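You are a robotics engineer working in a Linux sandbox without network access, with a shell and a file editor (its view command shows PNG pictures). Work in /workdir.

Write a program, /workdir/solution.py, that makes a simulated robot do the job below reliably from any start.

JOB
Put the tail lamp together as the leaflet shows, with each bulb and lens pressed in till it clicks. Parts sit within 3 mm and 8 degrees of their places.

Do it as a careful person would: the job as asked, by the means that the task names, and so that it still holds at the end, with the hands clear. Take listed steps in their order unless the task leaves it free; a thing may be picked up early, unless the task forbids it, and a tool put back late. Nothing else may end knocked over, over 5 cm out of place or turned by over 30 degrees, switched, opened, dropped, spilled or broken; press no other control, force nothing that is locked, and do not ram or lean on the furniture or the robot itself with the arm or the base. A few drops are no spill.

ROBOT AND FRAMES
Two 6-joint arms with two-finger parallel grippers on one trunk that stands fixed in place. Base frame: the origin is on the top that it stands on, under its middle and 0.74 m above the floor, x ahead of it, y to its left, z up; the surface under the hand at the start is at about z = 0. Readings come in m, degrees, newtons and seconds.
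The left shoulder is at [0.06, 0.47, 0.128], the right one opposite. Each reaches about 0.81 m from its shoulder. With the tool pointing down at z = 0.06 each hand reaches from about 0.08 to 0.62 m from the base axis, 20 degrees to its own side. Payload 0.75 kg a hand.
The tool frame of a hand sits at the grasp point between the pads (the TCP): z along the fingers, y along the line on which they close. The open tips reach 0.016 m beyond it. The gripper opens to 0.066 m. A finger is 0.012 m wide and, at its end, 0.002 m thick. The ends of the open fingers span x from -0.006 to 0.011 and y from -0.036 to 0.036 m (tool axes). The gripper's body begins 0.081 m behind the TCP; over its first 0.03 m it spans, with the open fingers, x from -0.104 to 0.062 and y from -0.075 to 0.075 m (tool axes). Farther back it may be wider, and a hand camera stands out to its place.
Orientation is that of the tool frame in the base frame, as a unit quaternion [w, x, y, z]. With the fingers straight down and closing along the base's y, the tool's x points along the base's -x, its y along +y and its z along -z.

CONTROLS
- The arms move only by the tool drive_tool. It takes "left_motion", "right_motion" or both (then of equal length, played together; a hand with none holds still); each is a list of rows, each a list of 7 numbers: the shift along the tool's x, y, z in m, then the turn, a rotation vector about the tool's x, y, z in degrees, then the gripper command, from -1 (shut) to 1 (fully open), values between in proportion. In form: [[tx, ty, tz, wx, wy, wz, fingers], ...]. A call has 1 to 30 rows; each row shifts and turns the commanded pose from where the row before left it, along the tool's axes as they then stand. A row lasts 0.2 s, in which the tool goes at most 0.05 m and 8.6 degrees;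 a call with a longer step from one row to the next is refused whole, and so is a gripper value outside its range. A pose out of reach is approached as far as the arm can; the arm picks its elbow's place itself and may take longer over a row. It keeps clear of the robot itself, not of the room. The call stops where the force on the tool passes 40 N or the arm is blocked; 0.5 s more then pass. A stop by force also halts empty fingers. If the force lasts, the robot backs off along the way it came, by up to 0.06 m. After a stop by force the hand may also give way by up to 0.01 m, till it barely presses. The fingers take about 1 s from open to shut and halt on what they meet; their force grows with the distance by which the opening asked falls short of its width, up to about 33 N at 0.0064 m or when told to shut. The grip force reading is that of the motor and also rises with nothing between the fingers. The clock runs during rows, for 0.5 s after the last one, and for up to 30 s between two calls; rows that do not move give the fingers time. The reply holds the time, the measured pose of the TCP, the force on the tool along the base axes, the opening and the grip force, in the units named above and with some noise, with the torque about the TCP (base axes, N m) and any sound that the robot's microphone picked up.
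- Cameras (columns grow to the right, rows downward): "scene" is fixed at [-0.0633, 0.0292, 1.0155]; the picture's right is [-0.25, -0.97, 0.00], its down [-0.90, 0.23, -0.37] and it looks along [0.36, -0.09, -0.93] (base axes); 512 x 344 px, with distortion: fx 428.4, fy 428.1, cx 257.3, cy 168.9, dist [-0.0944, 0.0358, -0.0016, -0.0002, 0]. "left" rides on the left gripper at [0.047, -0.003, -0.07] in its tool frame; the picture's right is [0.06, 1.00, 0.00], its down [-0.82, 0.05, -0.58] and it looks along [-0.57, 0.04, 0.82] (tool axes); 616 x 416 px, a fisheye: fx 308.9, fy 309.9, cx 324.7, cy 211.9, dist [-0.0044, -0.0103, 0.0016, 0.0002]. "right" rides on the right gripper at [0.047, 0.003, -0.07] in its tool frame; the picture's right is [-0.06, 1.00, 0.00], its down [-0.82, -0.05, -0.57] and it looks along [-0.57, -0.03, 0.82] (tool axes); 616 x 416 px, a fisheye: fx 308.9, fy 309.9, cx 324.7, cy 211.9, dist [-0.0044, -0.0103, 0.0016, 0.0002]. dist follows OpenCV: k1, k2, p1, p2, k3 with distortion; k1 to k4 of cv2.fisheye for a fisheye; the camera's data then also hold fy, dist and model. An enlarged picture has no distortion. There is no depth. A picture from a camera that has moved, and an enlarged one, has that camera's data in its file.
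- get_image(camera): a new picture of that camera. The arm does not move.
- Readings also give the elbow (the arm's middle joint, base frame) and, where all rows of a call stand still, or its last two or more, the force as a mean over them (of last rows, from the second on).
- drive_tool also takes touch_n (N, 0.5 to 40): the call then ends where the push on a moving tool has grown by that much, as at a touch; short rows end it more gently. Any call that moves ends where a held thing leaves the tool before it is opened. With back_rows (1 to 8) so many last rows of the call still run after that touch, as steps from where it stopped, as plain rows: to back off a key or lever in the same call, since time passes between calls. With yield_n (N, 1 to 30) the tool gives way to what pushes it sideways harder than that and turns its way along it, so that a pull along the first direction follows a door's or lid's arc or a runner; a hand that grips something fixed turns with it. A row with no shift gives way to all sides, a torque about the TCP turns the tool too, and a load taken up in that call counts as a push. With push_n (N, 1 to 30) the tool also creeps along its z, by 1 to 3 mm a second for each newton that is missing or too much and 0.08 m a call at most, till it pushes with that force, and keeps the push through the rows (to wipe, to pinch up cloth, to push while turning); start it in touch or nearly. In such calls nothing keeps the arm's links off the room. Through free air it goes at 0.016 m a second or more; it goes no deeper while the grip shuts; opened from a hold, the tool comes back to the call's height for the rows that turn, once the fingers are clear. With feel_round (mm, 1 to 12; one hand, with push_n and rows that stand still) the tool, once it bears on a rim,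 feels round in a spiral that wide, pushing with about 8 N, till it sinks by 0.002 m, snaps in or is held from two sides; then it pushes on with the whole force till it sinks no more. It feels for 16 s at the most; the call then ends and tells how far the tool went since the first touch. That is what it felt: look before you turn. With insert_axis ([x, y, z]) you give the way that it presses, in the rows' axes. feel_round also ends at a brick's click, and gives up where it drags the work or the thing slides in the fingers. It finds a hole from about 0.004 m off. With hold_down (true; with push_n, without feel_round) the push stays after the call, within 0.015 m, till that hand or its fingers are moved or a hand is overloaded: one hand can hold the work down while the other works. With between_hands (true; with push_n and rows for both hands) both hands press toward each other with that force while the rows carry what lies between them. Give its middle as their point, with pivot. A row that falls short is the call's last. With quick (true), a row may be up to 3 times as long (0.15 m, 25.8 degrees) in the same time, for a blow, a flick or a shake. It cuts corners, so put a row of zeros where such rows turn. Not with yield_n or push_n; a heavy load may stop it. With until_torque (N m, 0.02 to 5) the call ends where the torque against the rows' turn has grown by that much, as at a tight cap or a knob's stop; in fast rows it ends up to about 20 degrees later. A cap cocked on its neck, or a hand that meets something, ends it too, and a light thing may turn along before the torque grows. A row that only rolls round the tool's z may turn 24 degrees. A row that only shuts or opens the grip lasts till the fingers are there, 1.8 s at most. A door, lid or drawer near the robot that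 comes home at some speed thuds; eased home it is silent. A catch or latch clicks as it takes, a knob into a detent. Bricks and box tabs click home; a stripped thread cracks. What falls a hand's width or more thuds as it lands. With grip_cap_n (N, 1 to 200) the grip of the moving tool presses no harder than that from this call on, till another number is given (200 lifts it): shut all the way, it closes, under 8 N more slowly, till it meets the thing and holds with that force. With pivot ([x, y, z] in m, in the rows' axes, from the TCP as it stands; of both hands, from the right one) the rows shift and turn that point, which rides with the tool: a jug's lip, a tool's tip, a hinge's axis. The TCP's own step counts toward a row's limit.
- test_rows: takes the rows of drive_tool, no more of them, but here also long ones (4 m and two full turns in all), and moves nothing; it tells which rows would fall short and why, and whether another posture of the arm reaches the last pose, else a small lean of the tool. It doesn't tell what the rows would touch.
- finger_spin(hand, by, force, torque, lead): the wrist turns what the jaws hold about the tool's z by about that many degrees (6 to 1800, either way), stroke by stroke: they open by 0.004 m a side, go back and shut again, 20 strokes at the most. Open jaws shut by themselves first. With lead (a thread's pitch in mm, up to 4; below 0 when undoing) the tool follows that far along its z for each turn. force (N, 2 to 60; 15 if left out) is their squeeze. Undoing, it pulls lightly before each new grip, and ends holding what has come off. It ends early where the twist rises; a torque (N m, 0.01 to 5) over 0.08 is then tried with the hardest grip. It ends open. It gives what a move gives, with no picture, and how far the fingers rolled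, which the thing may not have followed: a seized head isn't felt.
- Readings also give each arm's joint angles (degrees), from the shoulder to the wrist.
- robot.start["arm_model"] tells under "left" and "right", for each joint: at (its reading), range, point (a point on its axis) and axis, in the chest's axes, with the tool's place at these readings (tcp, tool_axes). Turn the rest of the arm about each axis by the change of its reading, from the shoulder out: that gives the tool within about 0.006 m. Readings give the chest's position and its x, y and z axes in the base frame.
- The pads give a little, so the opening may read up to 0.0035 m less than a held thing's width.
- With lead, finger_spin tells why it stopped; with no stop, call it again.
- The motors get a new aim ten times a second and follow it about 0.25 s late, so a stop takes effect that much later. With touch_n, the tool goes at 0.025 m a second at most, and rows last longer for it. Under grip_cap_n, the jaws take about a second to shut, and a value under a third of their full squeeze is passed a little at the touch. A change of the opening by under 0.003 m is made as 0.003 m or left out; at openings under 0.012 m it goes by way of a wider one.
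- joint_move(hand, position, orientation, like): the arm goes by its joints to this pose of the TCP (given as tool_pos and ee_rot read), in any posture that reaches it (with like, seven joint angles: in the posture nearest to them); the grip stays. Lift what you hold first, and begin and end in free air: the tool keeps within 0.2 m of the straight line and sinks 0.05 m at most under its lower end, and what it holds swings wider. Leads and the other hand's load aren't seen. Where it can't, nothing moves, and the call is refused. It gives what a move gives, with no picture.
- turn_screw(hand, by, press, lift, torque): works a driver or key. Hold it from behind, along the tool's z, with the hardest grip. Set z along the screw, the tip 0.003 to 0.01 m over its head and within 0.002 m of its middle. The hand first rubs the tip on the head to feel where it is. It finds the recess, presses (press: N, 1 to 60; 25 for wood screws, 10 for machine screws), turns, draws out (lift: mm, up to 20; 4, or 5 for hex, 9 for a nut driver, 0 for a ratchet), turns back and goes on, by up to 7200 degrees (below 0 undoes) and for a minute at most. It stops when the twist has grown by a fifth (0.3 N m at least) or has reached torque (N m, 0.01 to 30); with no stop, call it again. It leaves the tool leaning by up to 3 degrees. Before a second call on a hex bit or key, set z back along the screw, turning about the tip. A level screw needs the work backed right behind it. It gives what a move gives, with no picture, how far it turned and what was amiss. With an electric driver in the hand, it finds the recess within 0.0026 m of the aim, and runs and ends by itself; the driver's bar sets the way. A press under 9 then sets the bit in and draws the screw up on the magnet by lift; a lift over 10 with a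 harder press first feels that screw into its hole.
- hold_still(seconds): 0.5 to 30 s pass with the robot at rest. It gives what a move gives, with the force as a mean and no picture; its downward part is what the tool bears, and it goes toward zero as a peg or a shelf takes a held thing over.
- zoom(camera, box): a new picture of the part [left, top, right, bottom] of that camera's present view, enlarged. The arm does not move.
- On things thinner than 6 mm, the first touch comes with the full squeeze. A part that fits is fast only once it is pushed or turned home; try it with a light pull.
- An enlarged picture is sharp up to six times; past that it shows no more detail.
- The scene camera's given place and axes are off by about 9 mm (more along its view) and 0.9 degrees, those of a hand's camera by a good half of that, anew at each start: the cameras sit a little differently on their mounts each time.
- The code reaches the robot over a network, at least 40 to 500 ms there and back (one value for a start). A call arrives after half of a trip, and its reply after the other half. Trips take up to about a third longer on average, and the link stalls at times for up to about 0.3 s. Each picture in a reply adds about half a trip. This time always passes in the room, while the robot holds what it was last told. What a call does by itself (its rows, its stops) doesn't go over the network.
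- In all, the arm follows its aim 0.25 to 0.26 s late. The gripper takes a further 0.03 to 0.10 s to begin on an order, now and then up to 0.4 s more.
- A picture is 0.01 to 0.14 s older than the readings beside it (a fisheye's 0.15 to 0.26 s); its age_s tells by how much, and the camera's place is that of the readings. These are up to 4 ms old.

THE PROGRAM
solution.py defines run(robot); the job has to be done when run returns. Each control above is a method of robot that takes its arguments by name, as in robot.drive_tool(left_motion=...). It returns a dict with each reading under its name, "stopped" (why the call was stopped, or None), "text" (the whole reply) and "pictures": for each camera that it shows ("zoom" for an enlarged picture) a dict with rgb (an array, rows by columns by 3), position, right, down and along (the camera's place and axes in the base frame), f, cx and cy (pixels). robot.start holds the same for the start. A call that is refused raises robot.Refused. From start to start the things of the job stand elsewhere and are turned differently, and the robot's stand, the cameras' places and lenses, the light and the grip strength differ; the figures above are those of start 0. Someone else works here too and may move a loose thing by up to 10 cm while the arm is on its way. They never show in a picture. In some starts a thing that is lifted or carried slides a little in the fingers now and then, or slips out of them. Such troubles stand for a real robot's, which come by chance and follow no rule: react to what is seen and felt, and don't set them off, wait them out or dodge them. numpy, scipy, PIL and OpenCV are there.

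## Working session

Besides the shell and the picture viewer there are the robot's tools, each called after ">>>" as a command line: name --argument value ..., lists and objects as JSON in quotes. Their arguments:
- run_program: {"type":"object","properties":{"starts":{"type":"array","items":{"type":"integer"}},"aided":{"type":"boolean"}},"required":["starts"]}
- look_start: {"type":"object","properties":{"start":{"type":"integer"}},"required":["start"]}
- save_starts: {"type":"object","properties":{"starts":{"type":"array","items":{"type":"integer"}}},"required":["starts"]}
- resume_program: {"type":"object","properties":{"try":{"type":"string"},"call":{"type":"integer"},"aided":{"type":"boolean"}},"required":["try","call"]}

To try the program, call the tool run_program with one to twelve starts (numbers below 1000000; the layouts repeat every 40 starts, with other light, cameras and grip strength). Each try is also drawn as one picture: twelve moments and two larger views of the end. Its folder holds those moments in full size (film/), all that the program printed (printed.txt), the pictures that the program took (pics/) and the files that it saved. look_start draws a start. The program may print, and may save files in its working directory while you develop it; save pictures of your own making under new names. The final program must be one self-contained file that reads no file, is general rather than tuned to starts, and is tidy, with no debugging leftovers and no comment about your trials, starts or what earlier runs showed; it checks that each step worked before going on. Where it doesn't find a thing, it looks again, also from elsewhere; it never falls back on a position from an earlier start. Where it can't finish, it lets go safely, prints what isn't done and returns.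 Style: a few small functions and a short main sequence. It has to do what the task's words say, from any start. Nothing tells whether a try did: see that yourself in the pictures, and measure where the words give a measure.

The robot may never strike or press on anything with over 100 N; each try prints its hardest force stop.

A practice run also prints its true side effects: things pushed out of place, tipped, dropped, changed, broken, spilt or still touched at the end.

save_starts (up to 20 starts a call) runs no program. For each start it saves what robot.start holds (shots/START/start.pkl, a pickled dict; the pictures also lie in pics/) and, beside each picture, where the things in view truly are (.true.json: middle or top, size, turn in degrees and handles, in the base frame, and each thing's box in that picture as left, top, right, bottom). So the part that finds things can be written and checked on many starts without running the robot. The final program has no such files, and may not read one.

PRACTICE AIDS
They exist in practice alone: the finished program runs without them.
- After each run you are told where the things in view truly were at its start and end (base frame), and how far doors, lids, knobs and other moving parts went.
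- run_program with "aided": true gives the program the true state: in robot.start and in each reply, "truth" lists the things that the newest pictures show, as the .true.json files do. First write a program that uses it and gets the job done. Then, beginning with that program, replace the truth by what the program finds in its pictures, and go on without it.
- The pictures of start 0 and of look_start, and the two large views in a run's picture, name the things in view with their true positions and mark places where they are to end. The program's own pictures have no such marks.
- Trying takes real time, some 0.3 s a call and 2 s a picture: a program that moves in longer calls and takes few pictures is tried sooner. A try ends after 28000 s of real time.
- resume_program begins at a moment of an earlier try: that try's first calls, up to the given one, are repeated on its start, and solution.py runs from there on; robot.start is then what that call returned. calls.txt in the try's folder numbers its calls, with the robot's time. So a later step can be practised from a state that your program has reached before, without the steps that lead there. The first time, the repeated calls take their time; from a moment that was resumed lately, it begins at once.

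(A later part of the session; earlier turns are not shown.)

```bash
cd /workdir && cat src/e_bench.py src/f_find.py
```

```text
# ---------------------------------------------------------------- the bench: what is where, and ways round it

def clearance(bodies, obstacles, least=30):
    """How near the bodies come to the obstacles, if nearer than least."""
    edges = np.vstack([apply(pose, np.vstack([shape.corners, shape.points])) for shape, pose in bodies])
    corners = np.vstack([apply(pose, shape.corners) for shape, pose in obstacles])
    for points, (shape, pose) in (*product([edges], obstacles), *product([corners], bodies)):
        near = apply(inv(pose), points[norm(points - apply(pose, shape.middle), axis=1) < shape.radius + least])
        if len(near):
            least = shape.distance(near).min(initial=least)
    return least


class Bench:
    def __init__(self, robot):
        self.link = Link(robot)
        self.arms = self.link.arms
        self.scene = View(robot.start['pictures']['scene'], given_pose(robot.start['pictures']['scene']))
        self.things = {}                                     # name: (shape, pose)
        self.handled, self.fitted = set(), set()             # the names of the parts that were gripped, and that are in
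        self.random = np.random.default_rng(0)

    @property
    def housing(self):
        return self.things['housing'][1]

    def pose(self, part):
        return self.bodies_by_name()[part.name][1]

    def middle(self, part):
        return apply(self.pose(part), part.shape.middle)

    def put(self, part, pose):
        self.things[part.name] = part.shape, pose

    def seats(self, part, height):
        """The two poses in which a part fits its place, with its foot at this height."""
        return self.housing @ shift(0, part.y, height) @ turn('z', (0, 180))

    def home(self, part):
        return min(self.seats(part, part.seat), key=lambda seat: norm(seat - self.pose(part)))

    def other(self, arm):
        return self.arms[arm is self.arms[0]]

    def bodies_by_name(self):
        return self.things | {arm.load.part.name: (arm.load.part.shape, arm.tool @ arm.load.pose) for arm in self.arms if arm.load}

    def bodies(self, *but):
        """All things, held or not, but for those named."""
        return [body for name, body in self.bodies_by_name().items() if name not in but]

    def look(self, arm, point, radius):
        """An enlarged view of what lies within radius of a point, by an arm's camera or, with no arm, the scene's."""
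        name = arm.name if arm else 'scene'
        whole = View(self.link.start['pictures'][name], arm.tool @ arm.mount) if arm else self.scene
        half = np.clip(radius * whole.scale(point), 35, whole.size.min() / 2)
        middle = np.clip(whole.project(point), half, whole.size - half)
        box = np.r_[middle - half, middle + half].round().astype(int).tolist()
        return View(self.link.call('zoom', camera=name, box=box)['pictures']['zoom'], whole.pose, self.screens(arm))

    def screens(self, arm):
        """The bodies of the arms that may hide things from an arm's camera, or from the scene's."""
        bodies = [body for other in self.arms if other is not arm for body in other.bodies(other.q)]
        return bodies + ([(Shape(fingers(arm.gap), 99), arm.tool)] if arm else [])

    def obstacles(self, arm):
        other = self.other(arm)
        return [(ROOM, np.eye(4)), *other.bodies(other.q), *self.bodies(arm.load and arm.load.part.name)]

    def room_for(self, arm, path):
        """The least clearance of an arm and its load along a path; none at all if that is out of reach."""
        if not all(arm.reaches(q) for q in path):
            return -np.inf
        bodies = [body for q in path for body in arm.bodies(q)]
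        bodies += [(arm.load.part.shape, shift(z=z) @ arm.fk(q) @ arm.load.pose) for q in path if arm.load for z in (0, -SLIDE / 2)]
        return clearance(bodies, self.obstacles(arm))

    def travel(self, arm, goal):
        """Takes the arm through free air to these joint angles, by way of another posture if need be."""
        first, arm.zero, arm.bias = 20 * arm.adrift, arm.usual_zero, 0
        if arm.adrift or arm.tool[2, 3] > 150:
            arm.anchor()

        def room(path):
            poses = [arm.fk(q) for q in path]
            low = min(apply(tool, (0, 0, TIP))[2] for tool in poses) - min(60, arm.tool[2, 3] - 22, arm.fk(goal)[2, 3] - 22)
            return self.room_for(arm, path) if low > 0 else -np.inf

        def leg(start, end):
            return list(np.linspace(start, end, int(abs(end - start)[:5].sum() / 3 + abs(end - start)[5] / 8) + 2)[1:])

        start = np.clip(arm.q, LOW + arm.zero + 0.1, HIGH + arm.zero - 0.1)
        margin = min(12, max(0, room([goal]) - 2), self.room_for(arm, [start]) - 2)
        for attempt in range(first, 250):
            spread = min(1, attempt / 60) * np.array([25, 20, 25, 30, 30, 80])
            via = start + (goal - start) * self.random.uniform(0, 1, 6) + self.random.normal(0, spread) - spread * [0, 0.4, 0.4, 0, 0, 0]
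            stops = [via, via, goal] if attempt else [goal]
            if room(stops[:1]) > margin and room(leg(start, stops[0])) > margin and room(leg(stops[0], goal)) > margin:
                return arm.follow(stops)
        raise Trouble('found no free way')

    def park(self, arm):
        if abs(arm.q - PARK).max() > 5:
            self.travel(arm, PARK)

    def vantage(self, arm, point, distance, cost, spare=45, others=()):
        """Moves the arm's camera to a free view of a point: the one whose line of sight and posture cost least."""
        yaw, lean, side, farther = np.array(list(product(range(0, 360, 15), range(-60, 61, 10), (-20, 0, 20), (1, 1.3, 1.7)))).T
        tools = turn('z', yaw) @ turn('x', side) @ turn('y', lean) @ DOWN
        ways = tools[:, :3, :3] @ unit(apply(arm.mount, (0, -27, 100)) - arm.mount[:3, 3])
        eyes = point - ways * distance * farther[:, None]
        postures = arm.ik(shift(*(eyes - tools[:, :3, :3] @ arm.mount[:3, 3]).T) @ tools)
        costs = abs(side) / 4 + 40 * farther + abs(postures - arm.q).max(1) / 20
        costs = {n: costs[n] + cost(ways[n], q) for n, q in enumerate(postures) if arm.reaches(q, 1.5) and ways[n, 2] < -0.3}

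        def is_free(n):
            q, hidden = postures[n], cast(self.obstacles(arm), eyes[n], ways[n][None])[0] < distance * farther[n] - spare
            return not hidden and arm.fk(q)[2, 3] > 60 and clearance(arm.bodies(q), [*self.obstacles(arm), *others]) > 16

        for _ in range(3):
            with suppress(Trouble, StopIteration):
                best = next(filter(is_free, sorted(costs, key=lambda n: costs[n] + arm.dread(postures[n]))))
                del costs[best]
                return self.travel(arm, postures[best])
        raise Trouble('found no free view')


# ---------------------------------------------------------------- finding things

LEVEL = np.array([10, 10, 1, 0.4, 0.4, 6])                   # the slack of a thing that stands on the table
LOOSE = np.array([15, 15, 15, 3, 3, 5])                      # the same, seen by a camera whose pose is in doubt
FREE = np.array([5, 5, 5, 15, 15, 8])                        # that of a thing that may lie at any slant


def turned(pose, yaws):
    return [shift(*pose[:3, 3]) @ turn('z', yaw) @ frame(pose[:3, :3]) for yaw in yaws]


def levelled(pose):
    return shift(*pose[:2, 3]) @ turn('z', heading(pose[:, 0]))


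def best_fit(views, shape, guesses, slack, others=(), reaches=(6, 4, 2.5, 1.2, 0.6), **options):
    """The best fit from several guesses, each tried with a long and a short first reach."""
    return max((fit(views, shape, guess, slack, others, reaches[first:], **options) for guess in guesses for first in (0, 2)[:len(reaches) // 2]),
               key=lambda f: f.quality)


def unless_beaten(usual, unusual, margin):
    return unusual if unusual.quality > usual.quality + margin else usual


def find_fixture(view, shape, guess, span, yaws, slack, cell):
    """Searches for a thing round a guess, then fits it; the quality is that of the search."""
    best = search(view, shape, turned(guess, yaws), span, cell)[0]
    guesses = best.pose @ shift(*np.c_[np.zeros(3), np.eye(3), -np.eye(3)] * slack[:3, None] / 2)
    return Fit(best_fit([view], shape, guesses, slack, (), np.array([2.4, 1.5, 1.2, 0.4]) * cell).pose, best.quality)


def calibrate_mount(bench, arm):
    """Finds where the camera really sits by looking at the open fingers."""
    view, shape = bench.look(arm, apply(arm.tool, (0, 0, 10)), 46), Shape(fingers(WIDEST), 1.5)
    view.pose, view.arms, camera = arm.mount, (), arm.mount
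    guesses = [camera @ shift(*off) @ inv(camera) for off in product((-6, 0, 6), (-6, 0, 6), (-14, 0, 14))]
    found = best_fit([view], shape, guesses, np.array([3, 3, 8, 0.3, 0.3, 0.3]), axes=camera)
    arm.mount = inv(found.pose) @ camera
    log('mount', arm.name, found.quality, untwist(inv(camera) @ arm.mount))


def calibrate_joints(bench, sightings, mounts):
    """Finds the joints' zeros and the housing's pose that agree best with how the hands' cameras saw the housing."""
    def errors(x):
        housing = shift(*x[24:26]) @ turn('z', x[26])
        misses = [untwist(inv(housing) @ arm.fk(read + x[k:k + 6]) @ twist(x[k + 6:k + 12]) @ mounts[k // 12] @ seen)
                  / (0.5, 0.5, 0.5, 0.2, 0.2, 0.2) for arm, read, seen in sightings for k in [12 * bench.arms.index(arm)]]
        return np.r_[np.ravel(misses), x[:24] / np.tile([2] * 6 + [0.4] * 6, 2)]

    x = least_squares(errors, np.r_[np.zeros(24), bench.housing[:2, 3], heading(bench.housing[:, 0])], loss='soft_l1').x
    for arm, mount, own in zip(bench.arms, mounts, x[:24].reshape(2, 12)):
        arm.zero, arm.usual_zero, arm.mount = own[:6], own[:6], twist(own[6:]) @ mount
    bench.things['housing'] = HOUSING, shift(*x[24:26]) @ turn('z', x[26])
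    log('calibrated', x, np.sqrt((errors(x)[:-24].reshape(-1, 6) ** 2).mean(0)))


def calibrate(bench):
    """Each hand looks at the housing from several sides."""
    sightings, mounts = [], [arm.mount for arm in bench.arms]
    for arm in bench.arms:
        for yaw, lean, y, distance in ((0, 0, 40, 260), (-90, -25, 40, 200), (90, -30, 20, 220), (180, 25, 60, 190), (-90, 40, -30, 190)):
            point, wanted = apply(bench.housing, (0, y * arm.side, 25)), turn('z', yaw * arm.side) @ turn('y', lean) @ DOWN
            bench.vantage(arm, point, distance, lambda way, q: norm(untwist(inv(wanted) @ arm.fk(q))[3:]))
            view = bench.look(arm, point, 130)
            found = find_fixture(view, HOUSING, bench.housing, 60, range(-9, 10, 3), LOOSE, 2.5)
            log('housing', arm.name, found.quality, untwist(inv(bench.housing) @ found.pose), view=view, pose=found.pose)
            if found.quality > 0.5:
                sightings.append((arm, arm.read, inv(view.pose) @ found.pose))
                calibrate_joints(bench, sightings, mounts)
        bench.park(arm)


def true_up(bench, arm, view):
    """Corrects an arm's pose, and that of a view by its camera, by where the view shows the housing; tells if it does.

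    The first correction after a travel may be large, later ones only small.
    """
    is_first = (arm.zero == arm.usual_zero).all()
    axes, slack = shift(*apply(view.pose, (0, 0, 80))), np.repeat((2, 0.7) if is_first else (1, 0.3), 3)
    offsets = [np.zeros(6), *bench.random.normal(0, 1.2, (12 * is_first, 6))]
    fits = [best_fit([view], HOUSING, [axes @ twist(off * slack) @ inv(axes) @ bench.housing], slack, bench.bodies('housing'),
                     (4, 2.5, 2.5, 1.2, 0.6), axes=axes) for off in offsets]
    found = max(fits, key=lambda f: f.quality - 0.01 * norm(untwist(inv(axes) @ f.pose @ inv(bench.housing) @ axes) / slack) ** 2)
    log('trued', found.quality, untwist(inv(bench.housing) @ found.pose), view=view, pose=found.pose)
    if found.quality > 0.5:
        arm.zero = arm.ik(bench.housing @ inv(found.pose) @ arm.tool) - arm.read
        view.pose, view.arms = arm.tool @ arm.mount, bench.screens(arm)
    return found.quality > 0.5


def rib_bonus(views, part, pose):
    """Above zero if ribs show along the x of a lens's top in this pose, below zero if the top is seen without them."""
    half, view = part.shape.corners.max(0), max(views, key=lambda view: unit(view.eye - pose[:3, 3]) @ pose[:3, 2])
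    if not part.is_lens or angle(view.eye - apply(pose, (0, 0, half[2])), pose[:3, 2]) > 45:
        return 0
    top = np.stack(np.broadcast_arrays(np.arange(-18, 19), np.arange(6 - half[1], half[1] - 6, 0.5)[:, None], half[2]), -1)
    tones, level = view.tones(view.project(apply(pose, top)), max(0.7, 0.4 * view.scale(pose[:3, 3])))
    contrast = np.percentile(abs(np.median(np.gradient(tones[..., 0], axis=0) / level, axis=1)), 70)
    return np.interp(contrast, (0.005, 0.04), (-0.1, 0.1))


def spot(bench, view, part, point, span, lie):
    """The places within span of a point where the view shows a part like this one that lies so, the likeliest first."""
    yaws = np.arange(0, part.period if abs(lie[2, 2]) > 0.99 else 360, 15 if part.is_bulb else 7.5)
    poses = shift(*point[:2]) @ turn('z', yaws) @ lie
    others = [body for name, body in bench.things.items()
              if name not in (part.name, 'housing', 'rack') and (name not in bench.fitted or body[0] is part.shape)]
    places, white = [], np.median(view.rgb[::8, ::8], (0, 1))
    for pose, quality in search(view, part.shape, poses, span, 1.3 if part.is_bulb else 2):
        middle = apply(pose, part.shape.middle)
        inside = middle + (apply(pose, part.shape.points) - middle) * 0.7
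        rgb = (view.rgb[tuple(np.clip(view.project(inside), 0, view.size - 1).astype(int).T[::-1])] + 5) / white
        tints = -np.diff(rgb) / rgb.sum(1, keepdims=True)
        tint = np.median(tints[tints.sum(1) >= np.median(tints.sum(1))], 0)
        sight = view.eye, unit(middle - view.eye)[None]
        if np.isinf(cast(others, *sight)[0][0]):
            likelihood = 1 if cast([bench.things['housing']], *sight)[1][0] in ('table', 'wood') else 0.75
            places.append(Fit(pose, quality * likelihood * (1 - 0.5 * min(1, (norm(tint - part.tint) / 0.3) ** 2))))
    return sorted(places, key=lambda f: -f.quality)


def overlook(bench, part, point, lies):
    """Looks down on a point with a hand's camera; gives the arm, and the likeliest poses of a part near there."""
    arm = bench.arms[int(point[1] < 0)]
    bench.park(bench.other(arm))
    bench.vantage(arm, point, 200, lambda way, q: angle(way, (0, 0, -1)))
    view = bench.look(arm, point, 160)
    places = [place for lie in lies for place in spot(bench, view, part, point, 120, lie)[:2] if place.quality > 0.3]
    if len(lies) > 1:
        places = [Fit(found.pose, 0.8 * found.quality + 0.2 * place.quality) for place in places
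                  for found in [best_fit([view], part.shape, [place.pose], FREE, bench.bodies(part.name))]]
    places.sort(key=lambda f: -f.quality)
    log('spot', part.name, len(lies), [(round(float(f.quality), 2), round(norm(apply(f.pose, part.shape.middle) - point))) for f in places[:5]], view=view, places=[tuple(f) for f in places])
    if not places or places[0].quality < 0.5:
        raise Trouble(f'the {part.name} is not here')
    return arm, [place.pose for place in places[:5 if len(lies) > 1 else 1]]


def examine(bench, part, views, poses, fallen):
    """The pose of a part that agrees best with close views of it."""
    others, sight = bench.bodies(part.name), unit(apply(poses[0], part.shape.middle) - views[0].eye)
    if part.is_bulb:
        poses = poses + [pose @ shift(z=part.grip) @ turn('y', 180) @ shift(z=-part.grip) for pose in poses[:2]]
    if fallen or part.is_bulb:
        poses = [shift(*sight / sight[2] * rise) @ pose for pose in poses for rise in ((-8, 0, 8) if fallen else (0, 10))]
    slack = FREE if fallen or part.is_bulb else LEVEL
    fits = [best_fit(views, part.shape, [pose], slack, others, play=2) for pose in poses]
    found = max(fits, key=lambda f: f.quality + max(rib_bonus(views, part, f.pose @ turn('z', yaw)) for yaw in (0, 90)))
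    yaws = range(0, 180, 20) if part.is_bulb else range(0, 180, part.period)
    fits = [best_fit(views, part.shape, [found.pose @ turn('z', yaw)], slack, others, (4, 2.5, 1.2, 0.6), play=2) for yaw in yaws]
    return max(fits, key=lambda f: f.quality + rib_bonus(views, part, f.pose))


def inspect(bench, part, point, fallen):
    """Looks for a part near a point, and finds how it lies; gives the views that show it."""
    for _ in range(2):
        arm, poses = overlook(bench, part, point, [part.resting(), *(part.tumbles() if fallen else ())])
        before, point = point, apply(poses[0], part.shape.middle)
        if norm((point - before)[:2]) < 40:
            break
    views, known = [bench.look(arm, point, part.shape.radius + 20)], bench.pose(part)
    if fallen or part.is_bulb:
        sight, length = unit(point - views[0].eye), poses[0][:3, 2] * part.is_bulb
        bench.put(part, poses[0])
        bench.vantage(arm, point, 140 + part.shape.radius, lambda way, q: abs(angle(way, sight) - 40) + 30 * abs(way @ length), part.shape.radius)
        views.append(bench.look(arm, point, part.shape.radius + 20))
    found = examine(bench, part, views, poses, fallen)
    ribs = rib_bonus(views, part, found.pose)
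    log('examined', part.name, found.quality, ribs, apply(found.pose, part.shape.middle), found.pose[2, :3], views=views, pose=found.pose, poses=poses, fallen=fallen)
    is_rack = clearance([(part.shape, found.pose)], [bench.things['rack']]) < -3
    if found.quality < (0.7 if fallen or part.is_bulb else 0.8) or ribs < 0 or is_rack:
        bench.put(part, known)
        raise Trouble(f'this is not the {part.name}')
    bench.put(part, found.pose)
    return views


def scan(bench):
    """Enlarged views of the whole table by the scene's camera, each with its middle."""
    for arm in bench.arms:
        bench.park(arm)
    return [(bench.look(None, point, 230), point) for point in np.array(list(product((100, 400), (-340, 0, 340), [0])))]


def sightings(bench, part, tiles):
    return sorted((place for view, point in tiles for place in spot(bench, view, part, point, 190, part.resting())),
                  key=lambda f: -f.quality)


def places_to_look(bench, part):
    """Where a part was last seen, then where the scene's camera shows its like, then the housing and all the table."""
    yield bench.middle(part)
    yield from (apply(place.pose, part.shape.middle) for place in sightings(bench, part, scan(bench))[:3])
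    yield from (apply(bench.housing, (0, y, 25)) for y in (70, -70))
    yield from np.array(list(product((280, 100, 450), (400, -400, 200, -200, 0), [10])))


def find(bench, part):
    """Finds a part. One that was never gripped is looked for everywhere as it rests before it is as it may have fallen."""
    for ways in [(False, True)] if part.name in bench.handled else [(False,), (True,)]:
        for point in places_to_look(bench, part):
            for fallen in ways:
                with suppress(Trouble):
                    return inspect(bench, part, point, fallen)
    raise Trouble('did not find the ' + part.name)


def unfold(bench):
    """Takes both arms up and out of the scene camera's view."""
    for arm in bench.arms:
        arm.anchor()
        arm.follow([np.r_[arm.q[0], PARK[1:5], arm.q[5]], PARK])
        calibrate_mount(bench, arm)


def find_fixtures(bench):
    """Finds the housing, the leaflet with the wall behind it and the rack, and the errors of the arms and cameras."""
    for arm in bench.arms:
        bench.park(arm)
    view = bench.look(None, np.array((280, 0, 0)), 300)
    seen = levelled(find_fixture(view, HOUSING, shift(280), 150, range(-21, 22, 3), LEVEL, 2).pose)
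    view = bench.look(None, apply(seen, (200, 0, 0)), 400)
    leaflet = levelled(find_fixture(view, LEAFLET, seen @ shift(240), 200, range(-24, 25, 3), LEVEL, 4).pose)
    bench.things = {'housing': (HOUSING, seen), 'leaflet': (LEAFLET, leaflet @ shift(-30)), 'wall': (WALL, shift(leaflet[0, 3] + 70))}
    calibrate(bench)
    bench.scene.pose = bench.housing @ inv(seen) @ bench.scene.pose
    for name, shape, guess, point, span in (('leaflet', LEAFLET, bench.housing @ inv(seen) @ leaflet, (-96, 0, 0), 24),
                                            ('rack', RACK, bench.housing @ shift(-90, 250), (0, 0, 20), 100)):
        bench.vantage(bench.arms[0], apply(guess, point), 330, lambda way, q: angle(way, (0.6, 0, -1)), 100)
        view = bench.look(bench.arms[0], apply(guess, point), 260)
        found = find_fixture(view, shape, guess, span, range(-9, 10, 3), LEVEL, 3)
        log('fixture', name, found.quality, untwist(inv(guess) @ found.pose), found.pose[:2, 3], view=view, pose=found.pose)
        bench.things[name] = shape, levelled(found.pose)
    bench.things['wall'] = WALL, shift(bench.things['leaflet'][1][0, 3] + 90)


def find_parts(bench):
    """Finds where the parts lie; of two that are alike, the one farther left is for the left place."""
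    tiles = scan(bench)
    for part in sorted(PARTS, key=lambda part: -part.shape.radius):
        bench.put(part, sightings(bench, part, tiles)[0].pose)
    log('scanned', views=[view for view, _ in tiles])
    for part in sorted(PARTS, key=lambda part: bench.middle(part)[1]):
        with suppress(Trouble):
            find(bench, part)
    for left, right in (PARTS[2:4], PARTS[5:7]):
        if bench.middle(left)[1] < bench.middle(right)[1]:
            bench.things[left.name], bench.things[right.name] = bench.things[right.name], bench.things[left.name]
    log('surveyed')
```

```bash
cd /workdir && cat src/g_plan.py
```

```text
# ---------------------------------------------------------------- choosing grasps

PAD, BACK = 2.1, 50                                          # the fingertips' middle along the tool's x; the run-up to a grasp
Grip = namedtuple('Grip', 'holds costs width gap')           # tool poses on a part, the width they pinch, the opening before
Carry = namedtuple('Carry', 'cost arm hold grip goal is_seat')


def clears_table(tools, gap):
    return (tools[..., 2, :3] @ hand_shape(gap).corners.T).min(-1) + tools[..., 2, 3] > 1


def pinches(pose, across, width, gap, bites, cost=0, side=0, yaw=0, slide=0):
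    """Holds that close along the y of across, at any lean, and that tilt, turn and slide off it by up to so much."""
    steps, up = np.linspace(-1, 1, 7), (pose @ across)[2]
    leans = 5 * (round(heading(up[[2, 0]]) / 5) + np.arange(-13, 14))
    askew = np.unique([(side * u, yaw * v, slide * w) for u in steps for v in steps for w in steps[::3] if u * u + v * v <= 1], axis=0)
    side, yaw, slide, lean, flip, bite = np.array([(*a, *b) for a in askew for b in product(leans, (0, 180), bites)]).T
    holds = (across @ shift(slide) @ turn('x', side) @ turn('z', yaw) @ turn('y', lean) @ turn('z', flip)
             @ DOWN @ shift(-PAD, 0, bite - TIP))
    costs = cost + np.hypot(side, yaw) / 2 + abs(slide) / 8 + 8 * (1 - bite / bites[0])
    keep = np.union1d(np.flatnonzero(clears_table(pose @ holds, gap)), [0])
    return Grip(holds[keep], costs[keep], width, gap)


def grips(part, pose):
    """The ways to hold a part that lies so: first the plain one, then makeshifts that only serve to shift it."""
    width, bites = part.width, part.bites
    if part.is_bulb:
        up, length = turn('z', heading(pose[2])) @ turn('y', 90), round(2 * part.shape.middle[2])
        yield pinches(pose, shift(z=part.grip) @ up, width, width + 12, bites, side=21)
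        yield pinches(pose, shift(z=part.grip - 3) @ up, width, width + 6, bites, 6, side=33, yaw=18, slide=5.5)
        yield pinches(pose, shift(z=length / 2) @ up @ turn('z', 90), length, length + 10, bites, 10, side=9, yaw=12)
        return
    across = shift(z=part.grip) @ turn('z', 90)
    yield pinches(pose, across, width, min(WIDEST, width + 14), bites)
    if part.shape is INDICATOR_LENS:
        yield pinches(pose, shift(z=part.grip), width - 2, WIDEST, bites, 2, side=18, yaw=18)
    yield pinches(pose, across, width, WIDEST, bites, 2, side=15, yaw=18, slide=part.shape.corners[:, 1].max() - 18)
    if part.shape is not REFLECTOR:
        yield pinches(pose, shift(*part.shape.middle) @ turn('x', 90), 2 * part.shape.middle[2] - 5, WIDEST, bites, 10)
    elif pose[2, 2] > 0:
        yield from (pinches(pose, shift(0, y, 24.5), 2, 14, (2,), 10, yaw=9, slide=8) for y in (-47, 47))


def strain(arm, tools, gap):
    """How awkward it is to come to, and to lift from, each of these tool poses; infinite where that cannot be done."""
    q = arm.ik(np.stack([tools @ shift(z=-BACK), tools, shift(z=BACK + SLIDE + 6) @ tools]))
    spare = np.minimum(q - arm.zero - LOW, HIGH - q + arm.zero).min(0)
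    cost = 10 * (np.maximum(0, 1 - spare / (4, 10, 25, 20, 30, 25)) ** 2).sum(-1) + 20 * (1 + tools[..., 2, 2]) + arm.dread(q[1])
    return np.where((spare > 0.6).all(-1) & (np.ptp(q, axis=0) < 60).all(-1) & clears_table(tools, gap), cost, np.inf)


def crowding(bench, arm, part, tool, gap):
    """What it costs that other things lie near the hand on its way to and from a tool pose; loose ones get a wide berth."""
    tools = np.array([tool @ shift(z=-BACK), tool @ shift(z=-BACK / 3), tool, shift(z=BACK / 2) @ tool])
    room = clearance([body for q in arm.ik(tools) for body in arm.bodies(q, gap)], [(ROOM, np.eye(4)), *bench.bodies(part.name)], 6)
    berth = clearance([(HAND_BODY, tool) for tool in tools], bench.bodies(part.name, 'housing', 'rack', *bench.fitted), 12)
    return (12 - berth) ** 2 / 2 + (6 - room if room > 0.9 else 150 - 40 * room if room > -2 else np.inf)


def with_tightness(bench, part, grip):
    """The grip with each hold made dearer by how little room its open fingers have beside other things."""
    points = Shape(fingers(grip.gap), 4).points
    points = bench.pose(part) @ grip.holds @ np.insert(points[abs(points[:, 2] - 2) < 12], 3, 1, 1).T
    room = np.full(len(points), 5.0)
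    for shape, pose in bench.bodies(part.name):
        if clearance([(part.shape, bench.pose(part))], [(shape, pose)]) < 30:
            local = apply(inv(pose), np.hstack(points)[:3].T)
            room = np.minimum(room, shape.distance(local).reshape(len(room), -1).min(1))
    return grip._replace(costs=grip.costs + 2 * (5 - room) ** 2)


def effort(bench, part, poses, grip):
    """The cost, for each arm, of each hold on the part in these poses; only the 300 likeliest are tried."""
    tools = poses[..., None, :, :] @ grip.holds
    rough = np.array([strain(arm, tools, grip.gap) for arm in bench.arms])
    costs = np.full(rough.shape, np.inf)
    for index in zip(*np.unravel_index(np.argsort(rough + grip.costs, None)[:min(300, np.isfinite(rough).sum())], rough.shape)):
        costs[index] = rough[index] + crowding(bench, bench.arms[index[0]], part, tools[index[1:]], grip.gap)
    return costs


def least(costs):
    return np.unravel_index(costs.argmin(), costs.shape)


def best_holds(grip, costs, count):
    best = np.argsort(costs.min(0))[:min(count, max(1, np.isfinite(costs).any(0).sum()))]
    return grip._replace(holds=grip.holds[best], costs=grip.costs[best]), costs[:, best]


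def free_spots(bench, part):
    """Places on the table with room for a part, the nearest to the housing first."""
    disc = Shape([('free', block(part.shape.radius, part.shape.radius, 0, 20, 0.6 * part.shape.radius))], 8)
    spots = [shift(x, y) for x in range(110, 480, 35) for y in range(-385, 386, 35)]
    spots = [spot for spot in spots if clearance([(disc, spot)], bench.bodies(part.name)) > 22]
    return np.array(sorted(spots, key=lambda spot: norm((spot - bench.housing)[:2, 3] * (1, 0.5)))[:50])


def lay_downs(part, pose):
    """The poses in which a part that lay so may be put down, each with its cost. One that is upside down first goes on its end."""
    if part.is_bulb:
        return [(part.resting(90 - heading(pose[2]) + change), abs(change) / 5) for change in (0, -20, 20, -40, 40)]
    end = 75 if part.shape is REFLECTOR else 90
    return [(part.resting(), 0)] + [(part.lying(turn('x', tilt)), 300) for tilt in (-end, end) if pose[2, 2] < 0.8]


def relays(bench, part, pose, grip, costs):
    """Carries from a pose to a free spot, each with the cost of getting the part from there to its seat added."""
    spots, seats = free_spots(bench, part), bench.seats(part, part.release)
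    for lie, extra in lay_downs(part, pose):
        poses = (spots[:, None] @ turn('z', range(0, 360, 24)) @ lie).reshape(-1, 4, 4)
        goals = shift(z=0.5 + min(extra, 8) / 2) @ poses
        onward = next(grips(part, lie))
        onward, onward_costs = best_holds(onward, onward.costs + effort(bench, part, seats, onward).min(1), 30)
        detour = sum(norm((poses - end)[:, None, :2, 3], axis=2) for end in (pose, seats[0])) / 150
        there = costs[:, None] + detour + np.array([strain(arm, goals[:, None] @ grip.holds, grip.gap) for arm in bench.arms])
        away = onward_costs[:, None] + np.array([strain(arm, poses[:, None] @ onward.holds, onward.gap) for arm in bench.arms])
        hopeless = 200 + norm((poses - seats[0])[:, :2, 3], axis=1)
        for n in np.argsort(there.min((0, 2)) + np.minimum(away.min((0, 2)), hopeless))[:25]:
            (a, g), (b, h) = least(there[:, n]), least(away[:, n])
            rest = min(hopeless[n], away[b, n, h] + crowding(bench, bench.arms[b], part, poses[n] @ onward.holds[h], onward.gap))
            cost = there[a, n, g] + crowding(bench, bench.arms[a], part, goals[n] @ grip.holds[g], grip.gap) + rest
            yield Carry(cost + extra, bench.arms[a], grip.holds[g], grip, goals[n], False)


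def plan(bench, part, patience):
    """The best carry for a part: straight to its seat if that costs less than patience, else maybe to a free spot."""
    pose, seats = bench.pose(part), bench.seats(part, part.release)
    ways = (with_tightness(bench, part, grip) for grip in grips(part, pose))
    grip = next(ways)
    costs = grip.costs + effort(bench, part, pose, grip)
    direct = costs[:, None] + effort(bench, part, seats, grip._replace(costs=costs.min(0)))
    hand, way, hold = least(direct)
    tumbled = not part.is_bulb and pose[2, 2] < 0.8
    carries = [Carry(np.inf if tumbled else direct.min(), bench.arms[hand], grip.holds[hold], grip, seats[way], True)]
    if carries[0].cost > patience:
        makeshifts = [(other, other.costs + effort(bench, part, pose, other)) for other in (ways if costs.min() > 12 else ())]
        grip, costs = min([(grip, costs), *makeshifts], key=lambda pair: pair[1].min())
        carries += relays(bench, part, pose, *best_holds(grip, costs, 200 if tumbled else 60))
    carry = min(carries, key=lambda c: c.cost)
    if np.isinf(carry.cost):
        raise Trouble('found no way to take hold of the ' + part.name)
    return carry
```

```bash
cd /workdir && cat src/h_work.py src/z_log.py
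```

```text
# ---------------------------------------------------------------- handling the parts

Load = namedtuple('Load', 'part pose source')                # what a hand holds, its pose on the tool, and the carry back


def holds_on(arm):
    return -5 < arm.gap - arm.load.source.grip.width < 6


def check_hold(arm):
    if not holds_on(arm):
        raise Trouble('the fingers do not hold the ' + arm.load.part.name)


def let_go(bench, arm):
    """Opens the fingers and draws them back; on a bulb they open only a little, lest they wedge in the reflector."""
    part, grip = arm.load.part, arm.load.source.grip
    bench.put(part, bench.pose(part))
    arm.grip(grip.width + 4.5 if part.is_bulb else grip.gap)
    arm.load = None
    arm.glide(arm.tool @ shift(z=-BACK))


def take(bench, part, carry, views):
    """Looks at the part once more from close by, grasps it and lifts it."""
    arm, before = carry.arm, bench.pose(part)
    bench.park(bench.other(arm))
    bench.travel(arm, arm.ik(before @ carry.hold @ shift(z=-BACK)))
    arm.grip(carry.grip.gap)
    view = bench.look(arm, bench.middle(part), part.shape.radius + 20)
    slack = np.array([3, 3, 1.5, 4, 4, 3] if part.is_bulb else [3, 3, 1, 0.5, 0.5, 2])
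    alone, moved = (best_fit([view], part.shape, guesses, slack, bench.bodies(part.name))
                    for guesses in ([before], shift((9, -9, 0, 0), (0, 0, 9, -9)) @ before))
    alone = unless_beaten(alone, moved, 0.15)
    found = fit([view, *views], part.shape, alone.pose, slack, bench.bodies(part.name), (3, 1.5, 0.7), play=1.5)
    log('pregrasp', part.name, alone.quality, found.quality, untwist(inv(before) @ found.pose), views=[view], pose=found.pose)
    if alone.quality < 0.58:
        raise Trouble(f'the {part.name} is not where it was')
    bench.put(part, found.pose)
    tool = shift(*apply(found.pose, (0, 0, part.grip)) - apply(before, (0, 0, part.grip))) @ before @ carry.hold
    back = -tool[:3, 2]
    bench.handled.add(part.name)
    arm.settle(shift(*back * 35) @ tool, 1.5, back * 8)
    arm.settle(tool, 1, back * 35, 3)
    arm.grip(0, grip_cap_n=part.squeeze)
    hold = inv(found.pose) @ arm.tool
    arm.load = Load(part, shift(y=hold[:3, 1] @ (hold - carry.hold)[:3, 3]) @ inv(hold), carry._replace(goal=found.pose))
    log('gripped', part.name, arm.gap, arm.reply[arm.name + '_finger_force'], untwist(inv(tool) @ arm.tool))
    if not holds_on(arm):
        let_go(bench, arm)
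        raise Trouble('the fingers missed the ' + part.name)
    arm.glide(shift(z=BACK) @ arm.tool)
    check_hold(arm)


def set_down(bench, carry):
    """Lays the held part down gently, however it may have slid in the fingers."""
    arm, tool, corners = carry.arm, carry.goal @ carry.hold, carry.arm.load.part.shape.corners
    tool = shift(z=max(0, apply(carry.goal, corners)[:, 2].min() - apply(tool @ arm.load.pose, corners)[:, 2].min())) @ tool
    bench.park(bench.other(arm))
    bench.travel(arm, arm.ik(shift(z=BACK) @ tool))
    arm.lower(tool, 28)
    let_go(bench, arm)


def watch(bench, arm, goal):
    """Brings the other hand's camera to see the held part go to its goal, over a corner; gives the arms that see it."""
    part, tool = arm.load.part, goal @ inv(arm.load.pose)
    point = apply(goal, (0, 0, part.entry + 4 - part.release))
    own = unit(point - (arm.tool @ arm.mount)[:3, 3])
    later = [body for pose in (tool, tool @ shift(z=-BACK)) for body in arm.bodies(arm.ik(pose), WIDEST)]

    def cost(way, _):
        squareness = abs(np.cos(np.radians(2 * heading(way @ goal[:3, :3]))))
        return abs(angle(way, (0, 0, -1)) - 55) + abs(angle(way, own) - 90) / 2 + 30 * squareness ** 2

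    with suppress(Trouble):
        bench.vantage(bench.other(arm), point, 120 + part.shape.radius, cost, 8 if part.is_bulb else part.shape.radius, later)
        return [arm, bench.other(arm)]
    return [arm]


def wedge_roll(view, pose):
    """How far an amber bulb is turned about its axis from this pose, by how its wedge's faces and wires lie across a view."""
    across = np.arange(-75, 76) / 10
    strip = apply(pose @ turn('z', heading(apply(inv(pose), view.eye))), grid(0, across, np.arange(3.5, 7.6, 0.25)))
    profile = view.tones(view.project(strip), 0.7)[0].mean(1)[12:-12]

    def misfit(roll):
        seen = cast([(AMBER_WEDGE, pose @ turn('z', roll))], view.eye, unit(strip.mean(1) - view.eye))[1]
        zones = [seen == name for name in ('face', 'side', 'wire')] + [(seen == 'table') & (across * s > 0) for s in (-1, 1)]
        shifted = sliding_window_view(gaussian_filter1d(np.float32(zones), 3).T, len(profile), 0).swapaxes(1, 2)
        return norm(shifted @ np.linalg.pinv(shifted) @ profile - profile, axis=(1, 2)).min() * (1 + (roll / 60) ** 2)

    return min(np.arange(-39, 40, 1.5), key=misfit)


def measure(bench, arm, lookers):
    """Finds anew how the part sits in the hand, as the cameras of these arms see it against the housing.

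    It may well have slid, and a bulb may have rolled; that it has tilted is believed only if that looks clearly better.
    A lens hides the housing from the hand that holds it.
    """
    part = arm.load.part
    check_hold(arm)
    views = [bench.look(looker, apply(bench.pose(part), (0, 0, 5)), part.shape.radius + 50) for looker in lookers]
    trued = [(looker is not arm or not part.is_lens) and true_up(bench, looker, view) for looker, view in zip(lookers, views)]
    pose, slack = bench.pose(part), (1, 1, 2, 2, 2, 4) if part.shape is STOP_BULB else (1, 1, 2, 0.05, 0.05, 0.05)

    def part_near(guesses, slack, reaches=(4, 2.5, 1.2, 0.6), axes=None):
        return best_fit(views if trued[0] or not trued[-1] else views[::-1], part.shape, guesses, np.array(slack),
                        bench.bodies(part.name), reaches, axes=axes, play=0.3 if all(trued) and pose[2, 3] < 62 else 0.9)

    found = part_near(shift(z=range(5, -21, -5)) @ pose, slack)
    if part.shape is STOP_BULB:
        found = unless_beaten(found, part_near(found.pose @ turn('z', (-35, -22, -11, 11, 22, 35)), slack, (2.5, 1.2, 0.6)), 0.03)
    pinch = shift(*apply(arm.tool, (PAD, 0, TIP - 3))) @ turn('z', heading(arm.tool[:, 1]) - 90)
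    tilted = part_near([pose, *pinch @ turn('y', (-10, 0, 10)) @ inv(pinch) @ found.pose], (3, 1, 3, 3, 8, 4), (6, 4, 2.5, 1.2, 0.6), pinch)
    log('knocked', found.quality, tilted.quality)
    pose, quality = unless_beaten(found, tilted, 0.08)
    if part.shape is AMBER_BULB and pose[2, 3] > part.entry and len(views) > 1:
        pose = pose @ turn('z', wedge_roll(views[1], pose))
    log('measured', part.name, quality, untwist(inv(bench.pose(part)) @ pose), untwist(inv(bench.housing) @ pose), views=views, pose=pose)
    if quality < 0.55:
        raise Trouble(f'could not see how the {part.name} sits in the hand')
    arm.load = arm.load._replace(pose=inv(arm.tool) @ pose)
    return pose


def line_up(bench, arm, goal, height, lookers, tolerance):
    """Brings the held part to a height over its goal, correcting by what the cameras see."""
    part = arm.load.part
    above = shift(z=height - part.release) @ goal
    for _ in range(4):
        path = arm.ik(np.array([above, goal]) @ inv(arm.load.pose))
        if not all(arm.reaches(q) and clearance(arm.bodies(q), bench.obstacles(arm)) > -3 for q in path):
            raise Trouble(f'the {part.name} sits too far askew in the hand')
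        arm.settle(above @ inv(arm.load.pose), 0.7 * tolerance)
        miss = untwist(inv(above) @ measure(bench, arm, lookers))
        if norm(miss[:2]) < tolerance and norm(miss[3:]) < (5 if part.is_bulb else 2):
            return


def is_in(bench, part, pose, height):
    """Whether a part in this pose is in its place, with no corner of its foot higher than this."""
    miss = untwist(inv(bench.home(part) @ shift(z=part.grip / 2)) @ pose @ shift(z=part.grip / 2))
    foot = apply(pose, part.shape.corners[part.shape.corners[:, 2] == 0])
    return foot[:, 2].max() < height and norm(miss[:2]) < 3.5 and norm(miss[3:6 - part.is_bulb]) < (12 if part.is_bulb else 5)


def insert(bench, part, carry):
    """Lowers the held part into its place, and lets go only when it is seen to be in."""
    arm = carry.arm
    bench.travel(arm, arm.ik(shift(z=part.hover + SLIDE - part.release) @ carry.goal @ carry.hold))
    check_hold(arm)
    lookers = watch(bench, arm, carry.goal)
    measure(bench, arm, lookers)
    line_up(bench, arm, carry.goal, part.hover, lookers, 2)
    for goal in carry.goal @ turn('z', np.array([0, 3, -3]) * part.is_bulb):
        line_up(bench, arm, goal, part.entry + 4, lookers, 0.9)
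        bench.link.snaps = 0
        arm.glide(shift(z=-1) @ goal @ inv(arm.load.pose), 3, 2)
        log('lowered', arm.reply[arm.name + '_force'], (bench.pose(part) - carry.goal)[:3, 3])
        went_down = bench.pose(part)[2, 3] < part.release + 4
        if is_in(bench, part, measure(bench, arm, lookers), part.release + 3.5) and went_down or bench.link.snaps:
            return let_go(bench, arm)
        arm.glide(shift(z=part.entry + 4 - bench.pose(part)[2, 3]) @ arm.tool)
    raise Trouble(f'the {part.name} did not go in')


def check_place(bench, part, arm):
    bench.put(part, bench.home(part))
    view = bench.look(arm, bench.middle(part), part.shape.radius + 50)
    true_up(bench, arm, view)
    found = best_fit([view], part.shape, [bench.pose(part)], np.array([1, 1, 2, 2, 2, 2]), bench.bodies(part.name))
    log('in place', part.name, found.quality, untwist(inv(bench.pose(part)) @ found.pose), views=[view], pose=found.pose)
    if found.quality < (0.77 if part.shape is REFLECTOR else 0.55) or not is_in(bench, part, found.pose, part.seat + 4.5):
        raise Trouble(f'the {part.name} is not in its place')


def press(bench, part):
    """Presses on top of a part with the fingertips, harder and harder, till it snaps in. The reflector only lies in its place."""
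    gap, top = 7 if part.is_bulb else 30, shift(z=part.shape.corners[:, 2].max() - part.is_bulb)
    tools = bench.seats(part, part.seat + 1)[0] @ top @ turn('z', range(0, 360, 15)) @ DOWN @ shift(-PAD, 0, -TIP)
    hand, way = least(np.array([strain(arm, tools, gap) + [crowding(bench, arm, part, tool, gap) for tool in tools] for arm in bench.arms]))
    arm, tool = bench.arms[hand], tools[way]
    bench.park(bench.other(arm))
    bench.travel(arm, arm.ik(shift(z=25) @ tool))
    check_place(bench, part, arm)
    if part.shape is REFLECTOR or bench.link.snaps:
        return
    arm.grip(gap, grip_cap_n=200)
    arm.settle(shift(z=5) @ tool)
    with suppress(Trouble):
        for push in range(4, 33, 4):
            arm.glide(shift(z=-3) @ tool, 3, push)
            log('press', push, arm.reply[arm.name + '_force'], untwist(inv(tool) @ arm.tool)[:3], bench.link.snaps)
            if bench.link.snaps:
                break
    arm.opening = 45
    arm.glide(shift(z=30) @ tool)
    if not bench.link.snaps:
        raise Trouble(f'the {part.name} did not snap in')


def free_hands(bench):
    """Raises and opens both hands; what one still holds is first laid on a free spot."""
    for arm in sorted(bench.arms, key=lambda arm: bool(arm.load)):
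        if arm.load and arm.gap < 1.5 and not holds_on(arm):
            bench.put(arm.load.part, shift(z=15 - bench.middle(arm.load.part)[2]) @ bench.pose(arm.load.part))
            arm.load = None
        if arm.tool[2, 3] < 110:
            arm.glide(shift(z=40) @ arm.tool)
        if arm.load:
            part, _, source = arm.load
            grip = source.grip._replace(holds=source.hold[None], costs=np.zeros(1))
            costs = np.array([[0 if each is arm else np.inf] for each in bench.arms])
            set_down(bench, min(source._replace(cost=1000), *relays(bench, part, source.goal, grip, costs), key=lambda c: c.cost))
        if arm.opening < WIDEST:
            arm.grip(WIDEST)


def advance(bench, part, attempt):
    """Brings a part to its place and presses it in, or else lays it on a free spot from which that is easier."""
    free_hands(bench)
    views = find(bench, part)
    if not is_in(bench, part, bench.pose(part), part.seat + 4.5) or attempt % 3 == 2 and not bench.link.snaps:
        carry = plan(bench, part, 30 + 15 * attempt)
        log('plan', part.name, carry.arm.name, carry.is_seat, carry.cost, carry.grip.width, round(angle((bench.pose(part) @ carry.hold)[:3, 2], (0, 0, -1))), round(angle((carry.goal @ carry.hold)[:3, 2], (0, 0, -1))), carry.goal[:3, 3])
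        take(bench, part, carry, views)
        if not carry.is_seat:
            return set_down(bench, carry)
        insert(bench, part, carry)
    press(bench, part)
    bench.link.snaps = 0
    bench.fitted.add(part.name)


def install(bench, part):
    """Fits a part; after a mishap, begins anew, in other postures if it can."""
    for arm in bench.arms:
        arm.mishaps.clear()
    for attempt in range(12):
        try:
            advance(bench, part, attempt)
        except Trouble as trouble:
            log('TROUBLE', part.name, trouble)
            for arm in bench.arms:
                arm.mishaps.append(arm.read)
        if part.name in bench.fitted:
            return
    raise Trouble(f'could not put the {part.name} in')


def retire(bench):
    """Leaves both hands empty and clear of the work."""
    free_hands(bench)
    for arm in bench.arms:
        bench.park(arm)


def run(robot):
    robot = Spy(robot)
    bench = Bench(robot)
    try:
        for step in (unfold, find_fixtures, find_parts):
            persist(step, bench)
        for part in PARTS:
            install(bench, part)
    except Trouble as trouble:
        print(f'Not done: {", ".join(part.name for part in PARTS if part.name not in bench.fitted)} ({trouble}).')
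    with suppress(Trouble):
        persist(retire, bench)


import pickle
np.set_printoptions(precision=1,suppress=True,linewidth=200)
LOG=[];BENCH=[];CLOCK=[None];TEXT=open('log.txt','w');PK=open('log.pkl','wb')
def log(*a,view=None,views=None,show=False,**k):
    t=CLOCK[0].time if CLOCK[0] else 0
    a=tuple(str(x) if isinstance(x,Exception) else x for x in a)
    if a[0]=='tint': return
    if a[0]=='moved': pickle.dump(dict(tag=a,line=f'{CLOCK[0].calls} moved',views=[],**k),PK); return
    line=f'{CLOCK[0].calls if CLOCK[0] else 0} {t:.0f}s '+' '.join(str(round(x,2)) if isinstance(x,float) else str(x) for x in a)
    if a[0] in('measured','in place','examined') and CLOCK[0].truth:
        c=apply(k['pose'],[p for p in PARTS if p.name==a[1]][0].shape.middle); T=[t for t in CLOCK[0].truth if a[1].replace('left ','').replace('right ','') in t['name']]
        if T: t=min(T,key=lambda t:norm(np.array(t['centre'])*1000-c)); line+=f" TRUE {(np.array(t['centre'])*1000).round()} {t['yaw']} {t['tilt']} {t['foot_top_z']}"
    TEXT.write(line+'\n'); TEXT.flush()
    if show: print(line)
    LOG.append(dict(tag=a,line=line,views=[(v.call,v.pose.copy()) for v in (views or ([view] if view else []))],arms=[(a.q,a.gap) for a in BENCH[0].arms] if BENCH else None,zeros=[a.zero for a in BENCH[0].arms] if BENCH else None,mounts=[a.mount for a in BENCH[0].arms] if BENCH else None,things={n:b[1] for n,b in BENCH[0].bodies_by_name().items()} if BENCH else None,true=CLOCK[0].truth if CLOCK[0] else None,**k))
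    pickle.dump(LOG[-1],PK); PK.flush()
class Spy:
    def __init__(s,robot): s.r=robot; s.start=robot.start; s.Refused=robot.Refused; s.calls=0; s.time=0; s.truth={}; CLOCK[0]=s; s.see(robot.start)
    def see(s,r):
        s.time=r.get('time_s',s.time)
        if r.get('truth'): s.truth=r['truth']
    def __getattr__(s,n):
        def f(**k):
            r=getattr(s.r,n)(**k); s.calls+=1; s.see(r)
            for p in r.get('pictures',{}).values(): p['call']=s.calls
            x=[l for l in r['text'].split('\n') if not l.startswith(('left_','right_','chest','time_s','right joints','left joints','head pan'))]
            if x and n not in('zoom','get_image','test_rows'): log('told',n,x)
            return r
        return f
_init=View.__init__
def _vinit(self,picture,pose,arms=()): _init(self,picture,pose,arms); self.call=picture.get('call',0)
View.__init__=_vinit
_binit=Bench.__init__
def _bi(self,robot): _binit(self,robot); BENCH[:]=[self]
Bench.__init__=_bi
_run=run
def run(robot):
    import traceback
    try: _run(robot)
    except Exception as e: TEXT.write(traceback.format_exc()); TEXT.flush(); print('CRASH',repr(e)[:100])
```

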